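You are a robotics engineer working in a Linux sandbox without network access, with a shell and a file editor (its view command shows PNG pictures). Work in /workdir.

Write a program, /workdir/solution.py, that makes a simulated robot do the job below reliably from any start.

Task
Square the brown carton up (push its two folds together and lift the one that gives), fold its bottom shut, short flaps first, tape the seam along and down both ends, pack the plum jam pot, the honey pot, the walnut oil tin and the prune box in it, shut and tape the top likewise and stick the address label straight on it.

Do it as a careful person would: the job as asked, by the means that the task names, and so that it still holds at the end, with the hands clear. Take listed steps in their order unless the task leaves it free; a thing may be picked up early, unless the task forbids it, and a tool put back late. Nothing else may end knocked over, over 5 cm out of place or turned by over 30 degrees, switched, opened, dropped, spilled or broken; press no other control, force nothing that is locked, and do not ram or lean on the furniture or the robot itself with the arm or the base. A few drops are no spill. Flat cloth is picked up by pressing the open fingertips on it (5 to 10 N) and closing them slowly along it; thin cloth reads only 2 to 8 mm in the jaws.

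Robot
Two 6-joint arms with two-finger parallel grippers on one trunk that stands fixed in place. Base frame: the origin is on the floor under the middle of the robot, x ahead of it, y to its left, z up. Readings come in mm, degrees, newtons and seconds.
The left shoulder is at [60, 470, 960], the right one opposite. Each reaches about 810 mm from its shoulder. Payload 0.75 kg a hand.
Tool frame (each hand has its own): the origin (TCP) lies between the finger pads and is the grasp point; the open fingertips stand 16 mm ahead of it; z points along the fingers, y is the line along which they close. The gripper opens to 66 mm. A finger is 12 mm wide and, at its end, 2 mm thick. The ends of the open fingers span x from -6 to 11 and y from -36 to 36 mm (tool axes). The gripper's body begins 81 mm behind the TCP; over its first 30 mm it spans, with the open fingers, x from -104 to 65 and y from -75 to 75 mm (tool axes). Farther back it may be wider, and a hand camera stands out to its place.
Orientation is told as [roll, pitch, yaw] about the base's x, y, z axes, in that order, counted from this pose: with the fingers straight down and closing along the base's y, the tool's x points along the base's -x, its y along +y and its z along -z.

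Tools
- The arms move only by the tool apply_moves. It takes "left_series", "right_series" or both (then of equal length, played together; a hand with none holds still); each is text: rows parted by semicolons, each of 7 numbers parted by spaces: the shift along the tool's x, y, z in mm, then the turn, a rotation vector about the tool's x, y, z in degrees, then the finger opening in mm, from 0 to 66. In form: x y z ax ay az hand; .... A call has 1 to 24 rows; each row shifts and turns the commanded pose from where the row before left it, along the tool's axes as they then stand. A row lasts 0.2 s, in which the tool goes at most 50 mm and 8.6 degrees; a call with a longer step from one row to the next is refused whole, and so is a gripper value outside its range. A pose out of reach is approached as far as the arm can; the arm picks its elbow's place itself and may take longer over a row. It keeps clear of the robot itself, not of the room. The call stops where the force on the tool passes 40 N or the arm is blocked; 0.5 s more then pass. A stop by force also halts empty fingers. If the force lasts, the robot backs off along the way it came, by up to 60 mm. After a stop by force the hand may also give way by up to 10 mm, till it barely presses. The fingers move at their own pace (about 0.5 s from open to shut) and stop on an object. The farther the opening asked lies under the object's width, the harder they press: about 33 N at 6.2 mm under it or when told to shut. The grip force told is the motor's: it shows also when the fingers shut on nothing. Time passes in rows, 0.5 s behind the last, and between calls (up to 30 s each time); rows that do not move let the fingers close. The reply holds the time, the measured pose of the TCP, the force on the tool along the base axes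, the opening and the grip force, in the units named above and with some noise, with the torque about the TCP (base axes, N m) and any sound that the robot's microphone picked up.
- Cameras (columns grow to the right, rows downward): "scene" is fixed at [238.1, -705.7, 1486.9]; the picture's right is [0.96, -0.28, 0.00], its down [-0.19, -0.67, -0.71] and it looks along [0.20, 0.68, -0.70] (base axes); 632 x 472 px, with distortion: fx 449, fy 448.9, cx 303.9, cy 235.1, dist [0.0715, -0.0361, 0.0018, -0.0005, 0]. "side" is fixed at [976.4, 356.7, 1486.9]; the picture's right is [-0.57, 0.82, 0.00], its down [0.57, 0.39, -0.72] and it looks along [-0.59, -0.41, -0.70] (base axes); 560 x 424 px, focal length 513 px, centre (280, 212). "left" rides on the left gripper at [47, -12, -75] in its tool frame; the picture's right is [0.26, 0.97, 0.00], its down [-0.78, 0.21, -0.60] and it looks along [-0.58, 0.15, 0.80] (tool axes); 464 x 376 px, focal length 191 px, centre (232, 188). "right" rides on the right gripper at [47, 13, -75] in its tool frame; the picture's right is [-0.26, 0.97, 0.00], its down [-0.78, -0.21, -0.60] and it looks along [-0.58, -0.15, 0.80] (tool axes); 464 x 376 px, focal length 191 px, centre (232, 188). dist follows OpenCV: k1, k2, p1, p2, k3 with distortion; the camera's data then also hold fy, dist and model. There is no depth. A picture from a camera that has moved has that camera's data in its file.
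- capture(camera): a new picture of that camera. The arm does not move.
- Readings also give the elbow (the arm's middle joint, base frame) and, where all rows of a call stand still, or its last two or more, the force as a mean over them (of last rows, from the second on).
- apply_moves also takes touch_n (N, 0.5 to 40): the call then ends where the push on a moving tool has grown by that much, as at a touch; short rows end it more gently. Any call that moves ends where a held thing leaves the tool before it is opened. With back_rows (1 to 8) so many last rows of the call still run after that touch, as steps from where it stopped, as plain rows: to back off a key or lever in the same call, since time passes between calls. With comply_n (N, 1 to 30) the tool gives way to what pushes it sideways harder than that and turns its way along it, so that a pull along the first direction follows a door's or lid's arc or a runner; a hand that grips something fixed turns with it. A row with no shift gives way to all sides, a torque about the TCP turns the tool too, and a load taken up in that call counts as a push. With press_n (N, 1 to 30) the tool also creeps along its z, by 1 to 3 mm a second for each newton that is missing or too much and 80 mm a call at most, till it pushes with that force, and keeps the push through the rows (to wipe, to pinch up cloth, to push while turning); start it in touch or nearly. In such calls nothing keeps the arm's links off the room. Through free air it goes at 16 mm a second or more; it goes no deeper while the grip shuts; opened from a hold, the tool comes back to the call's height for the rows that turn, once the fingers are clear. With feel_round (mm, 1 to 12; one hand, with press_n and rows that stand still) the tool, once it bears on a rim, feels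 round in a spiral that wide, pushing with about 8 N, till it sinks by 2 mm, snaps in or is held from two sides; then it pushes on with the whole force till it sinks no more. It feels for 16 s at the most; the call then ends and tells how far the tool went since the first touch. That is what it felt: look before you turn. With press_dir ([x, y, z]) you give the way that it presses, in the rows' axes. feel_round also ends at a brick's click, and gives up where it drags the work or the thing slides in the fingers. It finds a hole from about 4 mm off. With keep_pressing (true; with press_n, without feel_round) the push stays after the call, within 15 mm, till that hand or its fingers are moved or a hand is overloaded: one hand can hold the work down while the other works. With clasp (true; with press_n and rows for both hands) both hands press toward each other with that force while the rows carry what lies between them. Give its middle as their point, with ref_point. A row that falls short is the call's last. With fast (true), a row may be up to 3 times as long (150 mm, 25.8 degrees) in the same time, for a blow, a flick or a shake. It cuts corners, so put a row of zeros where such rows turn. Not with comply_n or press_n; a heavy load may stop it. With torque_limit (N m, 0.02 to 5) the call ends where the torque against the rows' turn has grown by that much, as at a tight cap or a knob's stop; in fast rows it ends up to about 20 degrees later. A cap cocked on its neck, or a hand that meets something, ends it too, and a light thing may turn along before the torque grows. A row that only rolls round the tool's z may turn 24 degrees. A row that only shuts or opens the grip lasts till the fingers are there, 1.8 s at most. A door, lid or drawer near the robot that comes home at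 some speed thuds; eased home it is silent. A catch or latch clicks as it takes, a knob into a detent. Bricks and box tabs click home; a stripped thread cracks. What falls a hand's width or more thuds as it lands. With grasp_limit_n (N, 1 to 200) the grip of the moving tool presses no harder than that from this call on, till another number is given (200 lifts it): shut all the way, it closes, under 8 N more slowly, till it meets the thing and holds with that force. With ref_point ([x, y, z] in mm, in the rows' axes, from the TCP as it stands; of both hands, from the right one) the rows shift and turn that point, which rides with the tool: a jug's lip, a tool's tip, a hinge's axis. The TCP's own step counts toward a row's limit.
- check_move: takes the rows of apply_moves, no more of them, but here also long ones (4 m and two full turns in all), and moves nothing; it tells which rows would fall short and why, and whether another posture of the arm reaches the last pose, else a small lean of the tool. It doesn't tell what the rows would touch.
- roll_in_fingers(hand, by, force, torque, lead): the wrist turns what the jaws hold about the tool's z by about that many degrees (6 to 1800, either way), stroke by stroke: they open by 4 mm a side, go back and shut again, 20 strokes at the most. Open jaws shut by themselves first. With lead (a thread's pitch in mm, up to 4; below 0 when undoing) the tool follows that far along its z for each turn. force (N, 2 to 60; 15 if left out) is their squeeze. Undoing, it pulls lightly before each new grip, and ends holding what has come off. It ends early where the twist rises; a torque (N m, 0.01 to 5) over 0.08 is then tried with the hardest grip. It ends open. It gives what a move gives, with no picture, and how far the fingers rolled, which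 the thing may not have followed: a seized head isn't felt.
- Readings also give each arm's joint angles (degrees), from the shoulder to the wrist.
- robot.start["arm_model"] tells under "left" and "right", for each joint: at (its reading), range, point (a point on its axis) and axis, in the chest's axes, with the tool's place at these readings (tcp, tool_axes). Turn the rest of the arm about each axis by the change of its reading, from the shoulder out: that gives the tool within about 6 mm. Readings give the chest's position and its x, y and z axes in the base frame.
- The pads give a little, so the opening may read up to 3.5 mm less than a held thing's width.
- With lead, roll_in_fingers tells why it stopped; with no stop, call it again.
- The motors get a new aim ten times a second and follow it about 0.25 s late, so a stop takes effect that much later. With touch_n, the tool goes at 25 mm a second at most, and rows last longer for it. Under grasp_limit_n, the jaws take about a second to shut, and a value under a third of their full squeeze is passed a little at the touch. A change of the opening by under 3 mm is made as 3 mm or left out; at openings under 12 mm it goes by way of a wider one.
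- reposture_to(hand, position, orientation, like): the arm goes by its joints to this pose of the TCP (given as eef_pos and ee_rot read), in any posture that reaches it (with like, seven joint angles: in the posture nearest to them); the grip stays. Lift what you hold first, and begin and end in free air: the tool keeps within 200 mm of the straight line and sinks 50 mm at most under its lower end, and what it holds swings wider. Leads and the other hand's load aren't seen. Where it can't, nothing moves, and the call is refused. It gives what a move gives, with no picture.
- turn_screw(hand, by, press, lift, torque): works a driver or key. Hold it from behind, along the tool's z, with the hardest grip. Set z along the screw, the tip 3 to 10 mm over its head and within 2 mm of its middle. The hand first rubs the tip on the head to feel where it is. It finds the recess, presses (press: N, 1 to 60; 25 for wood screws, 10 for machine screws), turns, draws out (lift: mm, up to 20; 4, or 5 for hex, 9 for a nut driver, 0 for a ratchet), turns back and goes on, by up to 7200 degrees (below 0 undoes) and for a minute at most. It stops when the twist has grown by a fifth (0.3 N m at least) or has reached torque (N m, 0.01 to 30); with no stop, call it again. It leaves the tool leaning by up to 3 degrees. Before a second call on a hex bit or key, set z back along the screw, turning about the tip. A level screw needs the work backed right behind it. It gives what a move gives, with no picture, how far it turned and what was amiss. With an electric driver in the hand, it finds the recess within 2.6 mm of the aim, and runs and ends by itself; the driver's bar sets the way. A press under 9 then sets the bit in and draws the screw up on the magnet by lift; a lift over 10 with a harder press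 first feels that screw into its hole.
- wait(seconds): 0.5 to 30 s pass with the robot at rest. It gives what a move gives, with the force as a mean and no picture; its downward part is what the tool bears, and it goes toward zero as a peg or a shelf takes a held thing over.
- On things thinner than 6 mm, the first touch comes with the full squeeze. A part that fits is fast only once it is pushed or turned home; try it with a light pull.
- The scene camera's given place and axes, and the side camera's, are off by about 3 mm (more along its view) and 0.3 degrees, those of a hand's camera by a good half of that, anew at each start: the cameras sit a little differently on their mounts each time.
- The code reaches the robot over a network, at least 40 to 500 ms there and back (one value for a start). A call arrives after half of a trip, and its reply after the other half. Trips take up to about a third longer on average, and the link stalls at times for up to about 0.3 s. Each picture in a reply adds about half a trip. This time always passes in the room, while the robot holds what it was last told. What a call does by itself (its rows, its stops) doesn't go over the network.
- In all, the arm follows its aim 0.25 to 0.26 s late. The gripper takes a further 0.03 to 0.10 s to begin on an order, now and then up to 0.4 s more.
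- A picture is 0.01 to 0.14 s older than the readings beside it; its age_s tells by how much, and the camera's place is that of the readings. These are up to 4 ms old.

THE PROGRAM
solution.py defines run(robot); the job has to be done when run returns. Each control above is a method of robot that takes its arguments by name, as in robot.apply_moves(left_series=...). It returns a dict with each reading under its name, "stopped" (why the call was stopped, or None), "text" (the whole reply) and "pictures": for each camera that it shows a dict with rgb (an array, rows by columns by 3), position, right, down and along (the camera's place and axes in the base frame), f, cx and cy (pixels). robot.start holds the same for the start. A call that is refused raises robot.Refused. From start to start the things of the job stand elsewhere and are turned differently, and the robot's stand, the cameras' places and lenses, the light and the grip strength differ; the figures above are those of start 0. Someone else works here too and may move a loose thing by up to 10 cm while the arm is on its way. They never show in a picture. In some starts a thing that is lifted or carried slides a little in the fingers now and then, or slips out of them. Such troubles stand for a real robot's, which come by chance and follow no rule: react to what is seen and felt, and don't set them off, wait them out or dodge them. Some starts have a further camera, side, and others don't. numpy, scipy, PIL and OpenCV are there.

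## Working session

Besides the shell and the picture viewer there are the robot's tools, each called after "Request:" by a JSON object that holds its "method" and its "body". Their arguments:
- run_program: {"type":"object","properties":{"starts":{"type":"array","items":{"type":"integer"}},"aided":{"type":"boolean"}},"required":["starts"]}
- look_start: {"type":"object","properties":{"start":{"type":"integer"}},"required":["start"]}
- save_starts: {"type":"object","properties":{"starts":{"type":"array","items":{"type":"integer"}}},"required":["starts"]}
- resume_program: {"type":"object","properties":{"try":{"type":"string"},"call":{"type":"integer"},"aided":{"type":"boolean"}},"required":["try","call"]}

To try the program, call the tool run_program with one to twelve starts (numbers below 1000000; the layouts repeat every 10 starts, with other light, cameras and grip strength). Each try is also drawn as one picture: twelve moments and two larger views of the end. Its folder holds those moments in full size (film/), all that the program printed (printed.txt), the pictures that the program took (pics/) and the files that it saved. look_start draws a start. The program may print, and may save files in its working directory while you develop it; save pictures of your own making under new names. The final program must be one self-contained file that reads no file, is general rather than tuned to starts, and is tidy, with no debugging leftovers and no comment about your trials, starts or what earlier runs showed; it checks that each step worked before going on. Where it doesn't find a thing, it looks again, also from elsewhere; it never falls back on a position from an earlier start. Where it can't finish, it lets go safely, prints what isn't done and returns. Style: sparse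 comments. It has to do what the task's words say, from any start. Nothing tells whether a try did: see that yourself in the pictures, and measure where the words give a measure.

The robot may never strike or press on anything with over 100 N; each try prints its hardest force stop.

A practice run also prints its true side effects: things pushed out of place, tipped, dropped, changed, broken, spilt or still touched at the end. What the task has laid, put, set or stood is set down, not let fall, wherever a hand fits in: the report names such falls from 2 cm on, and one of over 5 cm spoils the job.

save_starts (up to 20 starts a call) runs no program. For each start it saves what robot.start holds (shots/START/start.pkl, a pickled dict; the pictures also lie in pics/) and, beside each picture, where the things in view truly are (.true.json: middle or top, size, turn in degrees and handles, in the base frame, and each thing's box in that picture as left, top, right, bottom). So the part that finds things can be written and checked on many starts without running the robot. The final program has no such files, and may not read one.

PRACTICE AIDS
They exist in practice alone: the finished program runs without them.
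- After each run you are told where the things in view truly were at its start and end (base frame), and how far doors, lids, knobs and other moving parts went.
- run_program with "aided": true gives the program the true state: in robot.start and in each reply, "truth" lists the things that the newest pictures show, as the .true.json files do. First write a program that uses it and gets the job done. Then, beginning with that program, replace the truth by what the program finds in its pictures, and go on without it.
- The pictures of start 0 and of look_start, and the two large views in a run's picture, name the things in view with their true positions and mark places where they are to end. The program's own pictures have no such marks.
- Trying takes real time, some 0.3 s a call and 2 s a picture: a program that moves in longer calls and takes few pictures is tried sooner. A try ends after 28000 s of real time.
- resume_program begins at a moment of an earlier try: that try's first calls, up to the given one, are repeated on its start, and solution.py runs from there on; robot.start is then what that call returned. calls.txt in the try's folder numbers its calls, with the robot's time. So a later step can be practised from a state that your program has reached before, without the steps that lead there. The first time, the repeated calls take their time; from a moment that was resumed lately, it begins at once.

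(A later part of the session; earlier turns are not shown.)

View /workdir/tmp/a.png

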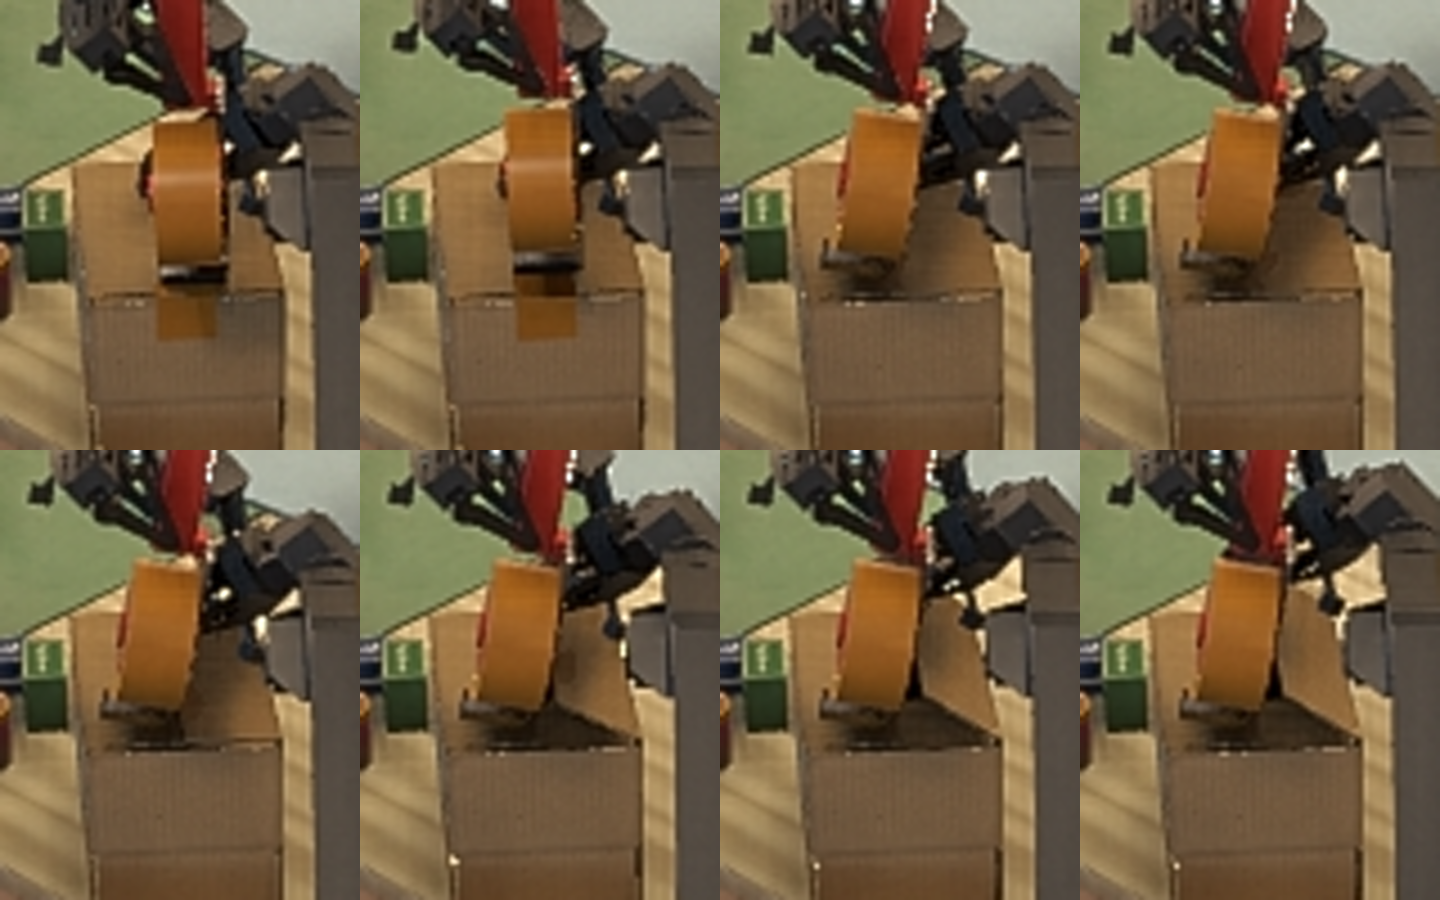

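```bash
cd /workdir; ls; wc -l src/* dev/*
```

```text
dev
pics
runs
shots
solution.py
src
start0
tmp
    125 src/a_geometry.py
    280 src/b_arm.py
    124 src/c_camera.py
     51 src/d_carton.py
     79 src/e_travel.py
      0 dev/__pycache__
     43 dev/ba.py
     41 dev/ba2.py
     29 dev/ba3.py
    199 dev/base.py
      0 dev/cal14.pkl
      1 dev/cal3.pkl
     32 dev/dry.py
    158 dev/load.py
     21 dev/mont.py
   1183 totalwc: dev/__pycache__: Is a directory
```

```bash
cd /workdir; cat src/a_geometry.py src/b_arm.py
```

```text
import itertools

import cv2
import numpy as np
from scipy import ndimage, sparse
from scipy.optimize import least_squares
from scipy.sparse.csgraph import dijkstra
from scipy.spatial.distance import cdist
from scipy.spatial.transform import Rotation

X, Y, Z = np.eye(3)
DOWN = np.diag([-1.0, 1.0, -1.0])


class Failure(Exception):
    """A step cannot be done."""


def vec(*values):
    return np.array(values, float)


def unit(v):
    return np.asarray(v, float) / np.linalg.norm(v, axis=-1, keepdims=True)


def norm(v):
    return np.linalg.norm(v, axis=-1)


def sind(angle):
    return np.sin(np.radians(angle))


def cosd(angle):
    return np.cos(np.radians(angle))


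def atand(y, x):
    return np.degrees(np.arctan2(y, x))


def wrap(angle, period=360.0):
    return (angle + period / 2) % period - period / 2


def rot_x(angle):
    c, s = cosd(angle), sind(angle)
    return np.array([[1, 0, 0], [0, c, -s], [0, s, c]])


def rot_y(angle):
    c, s = cosd(angle), sind(angle)
    return np.array([[c, 0, s], [0, 1, 0], [-s, 0, c]])


def rot_z(angle):
    c, s = cosd(angle), sind(angle)
    return np.array([[c, -s, 0], [s, c, 0], [0, 0, 1]])


def from_rotvec(degrees):
    return cv2.Rodrigues(np.radians(np.asarray(degrees, float)))[0]


def to_rotvec(matrix):
    return np.degrees(Rotation.from_matrix(matrix).as_rotvec())


def heading(azimuth, elevation=0.0):
    return vec(cosd(azimuth) * cosd(elevation), sind(azimuth) * cosd(elevation), sind(elevation))


def axes(z, x=None, y=None):
    """Rotation with the given z axis and its x (or y) axis as near as possible to the one given."""
    z = unit(z)
    y = unit(np.cross(z, x)) if y is None else unit(y - z * np.dot(y, z))
    return np.column_stack([np.cross(y, z), y, z])


class Pose:
    def __init__(self, p=(0, 0, 0), R=np.eye(3)):
        self.p, self.R = np.array(p, float), np.array(R, float)

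    def __matmul__(self, other):
        if isinstance(other, Pose):
            return Pose(self.p + self.R @ other.p, self.R @ other.R)
        return np.asarray(other, float) @ self.R.T + self.p

    def __add__(self, shift):
        return Pose(self.p + shift, self.R)

    def __sub__(self, shift):
        return Pose(self.p - shift, self.R)

    @property
    def inv(self):
        return Pose(-self.R.T @ self.p, self.R.T)

    @property
    def yaw(self):
        return atand(self.R[1, 0], self.R[0, 0])

    def ahead(self, distance):
        return self + distance * self.R[:, 2]

    def turned(self, rotvec, about):
        R = from_rotvec(rotvec)
        return Pose(about + R @ (self.p - about), R @ self.R)

    def toward(self, other, share):
        turn = to_rotvec(self.R.T @ other.R)
        return Pose(self.p + share * (other.p - self.p), self.R @ from_rotvec(share * turn))

    def gap(self, other):
        return norm(other.p - self.p), norm(to_rotvec(self.R.T @ other.R))

    @staticmethod
    def small(six):
        return Pose(six[:3], from_rotvec(six[3:]))

    @staticmethod
    def placing(local, point, R):
        """The pose with rotation R that brings its point `local` to `point`."""
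        return Pose(point - R @ np.asarray(local, float), R)
JOINTS = [0, 1, 3, 4, 5, 6]
TIP = vec(2.5, 0, 16)
OPEN = 66.0
STIFFNESS = vec(1.1, 4.6, 4.3, 0.8, 1.5, 0.15)  # N m per degree


def block(*spans, step=20):
    """Points spread through a box."""
    ticks = [np.linspace(low, high, int(np.ceil(abs(high - low) / step)) + 1) for low, high in spans]
    return np.stack(np.meshgrid(*ticks, indexing='ij'), -1).reshape(-1, 3)


PALM = np.vstack([block((-25, 25), (-75, 75), (-100, -74), step=26), block((-40, 22), (-22, 22), (-200, -100), step=33),
                  block((-110, -55), (-30, 30), (-140, -95), step=30), block((38, 62), (-24, 24), (-90, -66), step=24)])
FINGER = np.vstack([block((-5 - 25 * k, 9 + 21 * k), (5 * k, 2 + 24 * k), (z, z), step=30)
                    for z in np.arange(16, -66, -10) for k in [min(1, (16 - z) / 60)]])


def dense(poses, speed=20.0, turn=6.0):
    """The poses with more between them."""
    filled = [poses[0]]
    for start, goal in zip(poses, poses[1:]):
        steps = int((np.array(start.gap(goal)) / (speed, turn)).max()) + 1
        filled += [start.toward(goal, k / steps) for k in range(1, steps + 1)]
    return filled


def hand_points(grip):
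    finger = FINGER + Y * grip / 2
    return np.vstack([PALM, finger, finger * vec(1, -1, 1)])


class Arm:
    """Kinematics and state of one arm. Poses are true ones unless they are called nominal."""

    def __init__(self, name, model, chest):
        self.name = name
        points, joint_axes = np.array(model['point'])[JOINTS], np.array(model['axis'])[JOINTS]
        self.range = np.array(model['range'])[JOINTS]
        self.sign = np.sign(joint_axes[0, 2])
        self.shoulder = points[1] + chest
        at = np.array(model['at'])[JOINTS]
        self.upper = (rot_z(self.sign * at[0]) @ rot_y(at[1])).T @ (points[2] - points[1]) * vec(1, 0, 1)
        self.fore = norm(points[4] - points[2])
        self.hand = norm(model['tcp'] - points[4])
        self.offsets, self.base, self.mount = np.zeros(6), Pose(), Pose()
        self.grip, self.push, self.push_at, self.load = OPEN, np.zeros(3), TIP, np.zeros((0, 3))

    def links(self, q):
        """Nominal elbow, wrist and tool pose."""
        swing = rot_z(self.sign * q[0])
        forearm = swing @ rot_y(q[1] + q[2])
        elbow = self.shoulder + swing @ rot_y(q[1]) @ self.upper
        wrist = elbow + self.fore * forearm[:, 2]
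        R = forearm @ rot_z(self.sign * q[3]) @ rot_y(q[4]) @ rot_z(self.sign * q[5])
        return elbow, wrist, Pose(wrist + self.hand * R[:, 2], R)

    def nominal(self, q):
        return self.links(q)[2]

    def pose_at(self, q):
        return self.base @ self.nominal(q + self.offsets)

    def shell(self, q, grip):
        """Balls that stand for the hand and the arm's links: centres and radii."""
        elbow, wrist, tool = self.links(q + self.offsets)
        hand = tool @ np.vstack([hand_points(grip), self.load])
        links = np.vstack([np.linspace(self.shoulder, elbow, 8), np.linspace(elbow, wrist, 10)])
        return self.base @ np.vstack([hand, links]), np.r_[np.zeros(len(hand)), np.full(len(links), 40.0)]

    def nominal_solutions(self, pose):
        w = pose.p - self.hand * pose.R[:, 2] - self.shoulder
        upper, reach = norm(self.upper), norm(w)
        cosine = (reach ** 2 - upper ** 2 - self.fore ** 2) / (2 * upper * self.fore)
        if abs(cosine) > 1:
            return []
        bend, crook = np.degrees(np.arccos(cosine)), atand(self.upper[0], self.upper[2])
        swing = atand(w[1], w[0])
        q1 = atand(norm(w[:2]), w[2]) - atand(self.fore * sind(bend), upper + self.fore * cosine) - crook
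        M = (rot_z(swing) @ rot_y(q1 + bend + crook)).T @ pose.R
        a, b, c = atand(M[1, 2], M[0, 2]), atand(norm(M[:2, 2]), M[2, 2]), atand(M[2, 1], -M[2, 0])
        s = self.sign
        return [vec(s * swing, q1, bend + crook, s * wrap(a + flip), -b if flip else b, s * wrap(c + flip))
                for flip in (0, 180)]

    def margin(self, q):
        """Degrees to the nearest joint limit or to the stretched elbow."""
        return min((q - self.range[:, 0]).min(), (self.range[:, 1] - q).min(), q[2] - 15)

    def solutions(self, pose):
        found = [wrap(q - self.offsets) for q in self.nominal_solutions(self.base.inv @ pose)]
        return [q for q in found if self.margin(q) > 1]

    def joints_for(self, pose, near):
        return min(self.solutions(pose), key=lambda q: norm(q - near), default=None)

    def track(self, poses, q):
        """Joints along closely spaced poses, or None where the arm cannot follow them."""
        path = []
        for pose in poses:
            following = self.joints_for(pose, q)
            if following is None or np.abs(following - q).max() > 50:
                return None
            q = following
            path.append(q)
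        return path

    def read(self, reply):
        get = lambda key: reply[f'{self.name}_{key}']
        R = Rotation.from_euler('xyz', get('ee_rot'), degrees=True).as_matrix() @ DOWN
        self.reading = Pose(get('eef_pos'), R)
        self.q = np.array(get('joint angles'))[JOINTS]
        self.pose = self.pose_at(self.q)
        self.force = np.array(reply.get(f'{self.name}_mean force', get('contact_force')))
        self.width = get('grip_width')

    def forget_aim(self):
        self.aim_q, self.sent = self.q.copy(), self.reading
        self.push, self.lag, self.slip = np.zeros(3), np.zeros(3), np.zeros(6)

    @property
    def aim(self):
        return self.pose_at(self.aim_q)

    def strain(self, q, push):
        """How far the soft joints must be aimed beyond q for the hand to push with this force."""
        if not push.any():
            return 0
        point = self.pose_at(q) @ self.push_at
        return vec(*[(self.pose_at(q + 0.1 * step) @ self.push_at - point) @ push for step in np.eye(6)]) / 1.745 / STIFFNESS

    def sag(self, q):
        """How far weight and friction leave the joints from their aim."""
        elbow, wrist, tool = self.links(q)
        outward = heading(self.sign * q[0])
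        load = (0.55 * (elbow - self.shoulder) + 0.35 * (wrist - elbow) + 0.3 * (tool.p - wrist)) @ outward / 300
        friction = vec(0, 0.2 + 0.85 * abs(load), 0.42, 0.2, 0.2, 0.15)
        return vec(0, 1.7 * load - 0.45, 0.25, 0, 0, 0) - friction * self.slip

    def commands(self, steps):
        """Nominal poses and grips to command for these steps, after the present one."""
        commands, self.lag = [(self.sent, self.grip)], np.zeros(3)
        for q, self.grip, self.push in steps:
            self.slip = np.clip(self.slip + np.clip((q - self.aim_q) / 0.15, -1, 1), -1, 1)
            self.aim_q = q
            commands.append((self.nominal(q + self.strain(q, self.push) - self.sag(q)), self.grip))
        return commands

    def row(self, pose, grip):
        step = self.sent.inv @ pose
        six = np.round(np.r_[step.p, to_rotvec(step.R)], 3)
        self.sent = self.sent @ Pose.small(six)
        return ' '.join(f'{value:.3f}' for value in (*six, grip))


class Body:
    """Both arms, with the motions that the job is made of."""

    def __init__(self, robot):
        self.robot = robot
        start = robot.start
        chest = np.round(start['chest position'])
        self.arms = [Arm(name, start['arm_model'][name], chest) for name in ('left', 'right')]
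        self.left, self.right = self.arms
        for arm in self.arms:
            arm.read(start)
            arm.forget_aim()

    def call(self, control, **arguments):
        try:
            reply = getattr(self.robot, control)(**arguments)
        except self.robot.Refused as refusal:
            raise Failure(f'{control} was refused: {refusal}')
        if 'left_eef_pos' in reply:
            for arm in self.arms:
                arm.read(reply)
        return reply

    def play(self, paths, **options):
        """Runs paths {arm: [(joints, grip, push), ...]} of equal length. Returns False if something is in the way.

        Friction in a stretched arm can pass for a force, so a stopped path is taken up again while it makes headway."""
        held = {arm: [(arm.aim_q, arm.grip, arm.push)] for arm in self.arms if arm not in paths}
        for attempt in range(5):
            if self.send(paths, **options):
                return True
            if held:
                self.send(held)
            done = min(np.argmin([norm(q - arm.q) for q, _, _ in path]) for arm, path in paths.items())
            if attempt and not done:
                break
            paths = {arm: path[done:] for arm, path in paths.items()}
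        return False

    def send(self, paths, **options):
        commands = {arm: arm.commands(path) for arm, path in paths.items()}
        rows = {arm: [] for arm in paths}
        for legs in zip(*[zip(own, own[1:]) for own in commands.values()]):
            parts = int((np.array([start.gap(goal) for (start, _), (goal, _) in legs]) / (48, 8.3)).max()) + 1
            for arm, ((start, _), (goal, grip)) in zip(paths, legs):
                rows[arm] += [arm.row(start.toward(goal, k / parts), grip) for k in range(1, parts + 1)]
        for first in range(0, max(map(len, rows.values())), 24):
            series = {f'{arm.name}_series': '; '.join(own[first:first + 24]) for arm, own in rows.items()}
            reply = self.call('apply_moves', **series, **options)
            if reply['stopped'] or 'out of reach' in reply['text']:
                for arm in self.arms:
                    arm.forget_aim()
                return False
        return True

    def follow(self, routes, speed=30.0, turn=6.0, rest=0, **options):
        """Straight moves of all arms in step through waypoints: poses, (pose, grip) or (pose, grip, push)."""
        routes = {arm: route if isinstance(route, list) else [route] for arm, route in routes.items()}
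        paths = {arm: [(arm.aim_q, arm.grip, arm.push)] for arm in routes}
        for waypoints in zip(*routes.values()):
            legs, steps = {}, 1
            for arm, waypoint in zip(routes, waypoints):
                q, *held = paths[arm][-1]
                goal, *given = waypoint if isinstance(waypoint, tuple) else (waypoint,)
                grip, push = given + held[len(given):]
                legs[arm] = arm.pose_at(q), goal, grip, push
                distance, angle = arm.pose_at(q).gap(goal)
                steps = max(steps, int(np.ceil(max(distance / speed, angle / turn, norm(push - held[1]) / 2.5) - 1e-3)))
            shares = np.arange(1, steps + 1) / steps
            for arm, (start, goal, grip, push) in legs.items():
                q, _, pushed = paths[arm][-1]
                path = arm.track([start.toward(goal, share) for share in shares], q)
                if path is None:
                    raise Failure(f'the {arm.name} hand cannot reach {np.round(goal.p)}')
                paths[arm] += [(q, grip, pushed + share * (push - pushed)) for q, share in zip(path, shares)]
        return self.play({arm: path[1:] + path[-1:] * rest for arm, path in paths.items()}, **options)

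    def move(self, arm, route, **options):
        return self.follow({arm: route}, **options)

    def set_grip(self, arm, width, **options):
        return self.play({arm: [(arm.aim_q, width, arm.push)]}, **options)

    def press(self, pushes, **options):
        return self.follow({arm: (arm.aim, arm.grip, vec(*push)) for arm, push in pushes.items()}, **options)

    def lead(self, routes, limit=14.0, speed=8.0, **options):
        """Follows waypoints one call each, aiming ahead by as much as the hands have lagged."""
        routes = {arm: route if isinstance(route, list) else [route] for arm, route in routes.items()}
        for waypoints in zip(*routes.values()):
            goals = {arm: each if isinstance(each, tuple) else (each,) for arm, each in zip(routes, waypoints)}
            lags = {arm: arm.lag for arm in routes}
            if not self.follow({arm: (goal + arm.lag, *rest) for arm, (goal, *rest) in goals.items()}, speed=speed, **options):
                return False
            for arm, (goal, *_) in goals.items():
                lag = lags[arm] + 0.7 * (goal.p - arm.pose.p)
                arm.lag = lag * min(1, limit / max(norm(lag), 1e-6))
        return True

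    def settle(self, goals, tolerance=1.5, tries=4, **options):
        """Goes to the goals and takes up what the soft joints leave."""
        for _ in range(tries):
            if not self.lead(goals, rest=1, **options):
                return False
            if all(norm(goal.p - arm.pose.p) < tolerance for arm, goal in goals.items()):
                break
        return True

    def swing(self, goals):
        """Moves by the joints to {arm: q}."""
        for arm, q in goals.items():
            if q[4] * arm.aim_q[4] < 0:
                self.reposture(arm, q)
        steps = int(max(np.abs((q - arm.aim_q) / (4, 4, 4, 6, 6, 7)).max() for arm, q in goals.items())) + 1
        return self.play({arm: [(q, arm.grip, arm.push) for q in np.linspace(arm.aim_q, goal, steps + 1)[1:]]
                          for arm, goal in goals.items()})

    def reposture(self, arm, q):
        goal = arm.nominal(q)
        angles = Rotation.from_matrix(goal.R @ DOWN).as_euler('xyz', degrees=True)
        reply = self.call('reposture_to', hand=arm.name, position=goal.p.tolist(), orientation=angles.tolist(),
                          like=np.insert(q, 2, 0).tolist())
        arm.aim_q, arm.sent = q, goal
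        if reply['stopped']:
            arm.forget_aim()
```

```bash
cd /workdir; cat src/c_camera.py src/d_carton.py src/e_travel.py
```

```text
class View:
    """A picture with its lens and place. The place of a hand's picture follows the arm's calibration."""

    def __init__(self, picture, arm=None):
        self.rgb, self.arm = np.ascontiguousarray(picture['rgb'][:, :, :3], np.uint8), arm
        self.lens = np.array([[picture['f'], 0, picture['cx']], [0, picture.get('fy', picture['f']), picture['cy']], [0, 0, 1]])
        self.dist = np.array(picture.get('dist', np.zeros(5)), float)
        self.told = Pose(picture['position'], axes(picture['along'], x=picture['right']))
        if arm:
            self.q, self.on_tool = arm.q.copy(), arm.reading.inv @ self.told
        self.locate()

    def locate(self):
        self.pose = self.arm.pose_at(self.q) @ self.arm.mount @ self.on_tool if self.arm else self.told

    def project(self, points):
        """Pixels of points; those behind the camera or far off its axis land outside the picture."""
        local = self.pose.inv @ points
        depth = local[..., 2]
        seen = depth > (0.3 if self.arm else 0.6) * norm(local)
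        x, y = (local[..., k] / np.where(seen, depth, 1) for k in (0, 1))
        if self.dist.any():
            k1, k2, p1, p2, k3 = self.dist
            r2 = x * x + y * y
            gain = 1 + r2 * (k1 + r2 * (k2 + r2 * k3))
            x, y = x * gain + 2 * p1 * x * y + p2 * (r2 + 2 * x * x), y * gain + p1 * (r2 + 2 * y * y) + 2 * p2 * x * y
        pixels = np.stack([x, y], -1) * self.lens.diagonal()[:2] + self.lens[:2, 2]
        return np.where(seen[..., None], pixels, -1000.0)

    def sample(self, image, points):
        """Values of a picture-sized image at a two-dimensional grid of points; zero outside."""
        pixels = self.project(points).astype(np.float32)
        return cv2.remap(image, pixels[..., 0], pixels[..., 1], cv2.INTER_LINEAR)


def finger_mask(views):
    """The pixels of a hand's camera that its own open fingers leave free."""
    dark = np.percentile([view.rgb.max(2) for view in views], 80, axis=0)
    dark = dark < 0.5 * np.percentile(dark, 80)
    return 1 - cv2.dilate(dark.astype(np.uint8), np.ones((7, 7)))


def features(view, free):
    """SIFT features of the picture as if it looked straight down: rays (camera axes), descriptors, angles."""
    focal, half = 240, 400
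    down = lambda u, v: np.stack([(half - v) / focal, (half - u) / focal, -np.ones_like(u, float)], -1)
    points = view.pose.p + down(*np.meshgrid(np.arange(2 * half), np.arange(2 * half)))
    grey = (255 * (cv2.cvtColor(view.rgb, cv2.COLOR_RGB2GRAY) / 255) ** 0.7).astype(np.uint8)
    mask = cv2.erode(view.sample(free, points), np.ones((7, 7)))
    keys, words = cv2.SIFT_create(1500, contrastThreshold=0.012).detectAndCompute(view.sample(grey, points), mask)
    if len(keys) < 2:
        return np.zeros((2, 3)) + Z, np.zeros((2, 128), np.float32), np.zeros(2)
    rays = unit(down(*(np.array([key.pt for key in keys]).T - 0.25)))
    return rays @ view.pose.R, np.sqrt(words / words.sum(1, keepdims=True)), np.array([key.angle for key in keys], np.float32)


def match_views(views, found):
    """Index pairs of views and the rays of the features that they share."""
    matches = []
    for i, j in itertools.combinations(range(len(views)), 2):
        (rays_i, words_i, angles_i), (rays_j, words_j, angles_j) = found[i], found[j]
        baseline = views[j].pose.p - views[i].pose.p
        if norm(baseline) < 30:
            continue
        likeness = words_i @ words_j.T
        likeness[np.abs(np.abs(angles_i[:, None] - angles_j) - 180) < 155] = 0
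        rows, best = np.arange(len(rays_i)), likeness.argmax(1)
        top, mutual = likeness[rows, best], likeness.argmax(0)[best] == rows
        likeness[rows, best] = 0
        normals = unit(np.cross(baseline, rays_i @ views[i].pose.R.T))
        off_plane = np.abs((normals * (rays_j[best] @ views[j].pose.R.T)).sum(1))
        good = mutual & (1 - top < 0.56 * (1 - likeness.max(1))) & (off_plane < 0.25)
        if good.sum() >= 6:
            matches.append(np.c_[np.tile([i, j], (good.sum(), 1)), rays_i[good], rays_j[best[good]]])
    if not matches:
        raise Failure('the hand cameras show nothing to calibrate the arms on')
    matches = np.vstack(matches)
    return matches[:, 0].astype(int), matches[:, 1].astype(int), matches[:, 2:5], matches[:, 5:]


class Calibration:
    """Joint offsets, arm bases and camera mounts from features that the hands' pictures share."""
    SPREAD = np.tile([1, 0.6, 0.6, 4, 4, 5, 4, 4, 4, 0.3, 0.3, 0.3, 1.5, 1.5, 1.5, 0.2, 0.2, 0.2], 2)

    def __init__(self, arms, views):
        self.arms, self.views = arms, views
        for arm in arms:
            arm.free = finger_mask([view for view in views if view.arm is arm])
        self.i, self.j, self.rays_i, self.rays_j = match_views(views, [features(view, view.arm.free) for view in views])

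    def apply(self, values):
        for arm, own in zip(self.arms, values.reshape(2, 18)):
            arm.offsets, arm.mount = own[:6], Pose.small(own[12:])
            arm.base = Pose(arm.shoulder) @ Pose.small(own[6:12]) @ Pose(-arm.shoulder)
        for view in self.views:
            view.locate()
        return np.array([view.pose.p for view in self.views]), np.array([view.pose.R for view in self.views])

    def rays(self, values):
        places, turns = self.apply(values)
        a, b = np.einsum('nij,nj->ni', turns[self.i], self.rays_i), np.einsum('nij,nj->ni', turns[self.j], self.rays_j)
        return places[self.i], places[self.j] - places[self.i], a, b

    def errors(self, values):
        _, baseline, a, b = self.rays(values)
        return (baseline * np.cross(a, b)).sum(1) / np.hypot(norm(np.cross(baseline, a)), norm(np.cross(baseline, b)))

    def solve(self):
        values = np.zeros(36)
        for scale in (0.08, 0.05, 0.03, 0.02, 0.012, 0.008, 0.005, 0.003, 0.002, 0.002, 0.002, 0.002):
            errors = self.errors(values)
            slopes = np.column_stack([(self.errors(values + 0.01 * step) - errors) / 0.01 for step in np.eye(36)])
            weights = 1 / (1 + (errors / scale) ** 2) ** 2 / max(2 * scale, 0.004) ** 2
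            normal = (slopes.T * weights) @ slopes + np.diag(self.SPREAD ** -2.0)
            values = values - np.linalg.solve(normal, (slopes.T * weights) @ errors + values / self.SPREAD ** 2)
        self.values, self.good = values, np.abs(self.errors(values)) < 0.003
        self.covariance = np.linalg.inv(normal)
        return self.good.mean()

    def points(self):
        place, baseline, a, b = self.rays(self.values)
        normal = np.cross(a, b)
        depth = (np.cross(baseline, b) * normal).sum(1) / (normal * normal).sum(1)
        return (place + a * depth[:, None])[self.good & (depth > 0) & (norm(normal) > 0.15)]
TABLE = 740.0
LENGTH, WIDTH, HEIGHT, FLAP, CARD = 220.0, 150.0, 101.0, 76.0, 3.5
LONG, SHORT = ('front', 'back'), ('left', 'right')
TOP, BOTTOM = 1, -1


class Carton:
    """The carton: z points to its top, x along the seam to its left wall, y to its back wall."""

    def __init__(self, pose, shear=90.0, folds=None):
        self.pose, self.shear = pose, shear
        self.folds = {(side, end): 0.0 for side in LONG + SHORT for end in (TOP, BOTTOM)} | (folds or {})

    def but(self, pose=None, shear=None, folds=None):
        return Carton(pose or self.pose, shear or self.shear, self.folds | (folds or {}))

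    def wall(self, side):
        """Frame in the middle of a wall: y points inward."""
        slant = WIDTH / 2 * heading(180 - self.shear)
        middle, turn = {'front': (-slant, 0), 'back': (slant, 180), 'left': (LENGTH / 2 * X, 180 - self.shear),
                        'right': (-LENGTH / 2 * X, -self.shear)}[side]
        return self.pose @ Pose(middle, rot_z(turn)) @ Pose(-CARD / 2 * Y)

    def hinge(self, side, end):
        """Frame in the middle of a crease: y points inward, z along the unfolded flap."""
        return self.wall(side) @ Pose(end * (HEIGHT / 2 - CARD * (side in SHORT)) * Z, rot_y(90 - 90 * end))

    def flap(self, side, end, fold=None):
        return self.hinge(side, end) @ Pose(R=rot_x(-(self.folds[side, end] if fold is None else fold)))

    def panels(self):
        """Frame, half width and the span along z of every wall and flap."""
        for side in LONG + SHORT:
            half = (LENGTH if side in LONG else WIDTH) / 2
            yield self.wall(side), half, -HEIGHT / 2, HEIGHT / 2
            for end in (TOP, BOTTOM):
                yield self.flap(side, end), half - 3, 0, FLAP

    def points(self, step=300):
        return np.vstack([frame @ block((-half, half), (0, 0), (low, high), step=step) for frame, half, low, high in self.panels()])

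    def boxes(self):
        return [(frame @ Pose((low + high) / 2 * Z), vec(half, CARD / 2, (high - low) / 2)) for frame, half, low, high in self.panels()]

    def resting(self, gap=0.0):
        """The same carton with its lowest point that far over the table."""
        return self.but(self.pose + (TABLE + gap - self.points()[:, 2].min()) * Z)

    def grasp(self, side, end, along, radius, roll=1):
        """Tool pose that takes a flap from its free edge."""
        return self.flap(side, end) @ Pose.placing(TIP, vec(along, 0, radius), axes(-Z, x=roll * X))
FURNITURE = [(Pose((800, 0, TABLE - 30)), vec(510, 1000, 30)),  # the table
             (Pose((-100, 0, 813)), vec(280, 700, 30)),  # the robot's platform
             (Pose((640, -170, TABLE), rot_y(20)) @ Pose((100, 0, 200)), vec(100, 240, 220))]  # the back of the bench


class Traveller(Body):
    """Finds free ways for the arms among the known things."""

    def __init__(self, robot):
        super().__init__(robot)
        self.things = {}

    def clearance(self, arm, joints):
        """Distance from the arm, at each of these postures, to the things and to the other arm."""
        other = self.right if arm is self.left else self.left
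        centres, radii = other.shell(other.aim_q, other.grip)
        shells = [arm.shell(q, arm.grip) for q in joints]
        points, own = np.array([shell[0] for shell in shells]), shells[0][1]
        gaps = np.array([(cdist(each, centres) - radii).min(1) for each in points])
        for frame, half in FURNITURE + sum(self.things.values(), []):
            gaps = np.minimum(gaps, norm(np.maximum(np.abs(frame.inv @ points) - half, 0)))
        return (gaps - own).min(1)

    def find_way(self, arm, goal, room):
        """Corners of a short way by the joints that keeps this much room, or less only near its ends."""
        ends, random = np.array([arm.aim_q, goal]), np.random.default_rng(0)
        tight = self.clearance(arm, ends)

        def free(joints):
            wanted = np.minimum(room, (tight + cdist(joints[:, :3], ends[:, :3])).min(1) - 2)
            return self.clearance(arm, joints) >= wanted

        def passable(a, b):
            joints = np.linspace(a, b, int(np.abs((b - a) / (1.5, 1.5, 2, 5, 5, 10)).max()) + 2)
            return all(free(joints[k::4]).all() for k in (2, 0, 1, 3) if k < len(joints))

        if passable(*ends):
            return [goal]
        retreats = [arm.joints_for(arm.pose_at(q).ahead(-back) + up * Z, q)
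                    for q in ends for back, up in ((50, 0), (0, 60), (50, 100), (120, 0), (0, 180))]
        strewn = ends[0] + random.random((150, 1)) * (goal - ends[0]) + vec(0, -20, 0, 0, 0, 0) + random.normal(size=(150, 6)) * 22
        strewn[:, 4] = np.sign(goal[4]) * np.maximum(np.abs(strewn[:, 4]), 12)
        corners = np.array([q for q in [*retreats, *strewn] if q is not None and arm.margin(q) > 3])
        corners = np.vstack([ends, corners[free(corners)]])
        weighted = corners * (1, 1, 0.7, 0.4, 0.4, 0.2)
        costs, checked = cdist(weighted, weighted) ** 1.2 + 25, set()
        for _ in range(250):
            before = dijkstra(costs, indices=1, return_predecessors=True)[1]
            if before[0] < 0:
                break
            way = [0]
            while way[-1] != 1:
                way.append(before[way[-1]])
            for leg in zip(way, way[1:]):
                if leg not in checked and not passable(*corners[list(leg)]):
                    costs[leg] = costs[leg[::-1]] = 0
                    break
                checked.add(leg)
            else:
                return list(corners[way[1:]])
        return None

    def travel(self, arm, *routes):
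        """Goes to the start of whichever route of poses suits the arm best, and returns that route."""
        options = []
        for route in routes:
            poses = dense(route if isinstance(route, list) else [route])
            for q in arm.solutions(poses[0]):
                path = arm.track(poses, q)
                if path:
                    ease = min(20, min(map(arm.margin, path))) + min(20, min(abs(each[4]) for each in path))
                    options.append((ease - norm(q - arm.aim_q) / 60 - 3 * (q[4] * arm.aim_q[4] < 0), q, route))
        for room, (_, q, route) in itertools.product((40, 22), sorted(options, key=lambda option: -option[0])):
            way = self.find_way(arm, q, room)
            if way:
                if not all(self.swing({arm: corner}) for corner in way if norm(corner - arm.aim_q) > 0.1):
                    raise Failure(f'the {arm.name} arm was stopped on its way')
                return route
        raise Failure(f'the {arm.name} arm finds no way to {np.round(poses[0].p)}')
```

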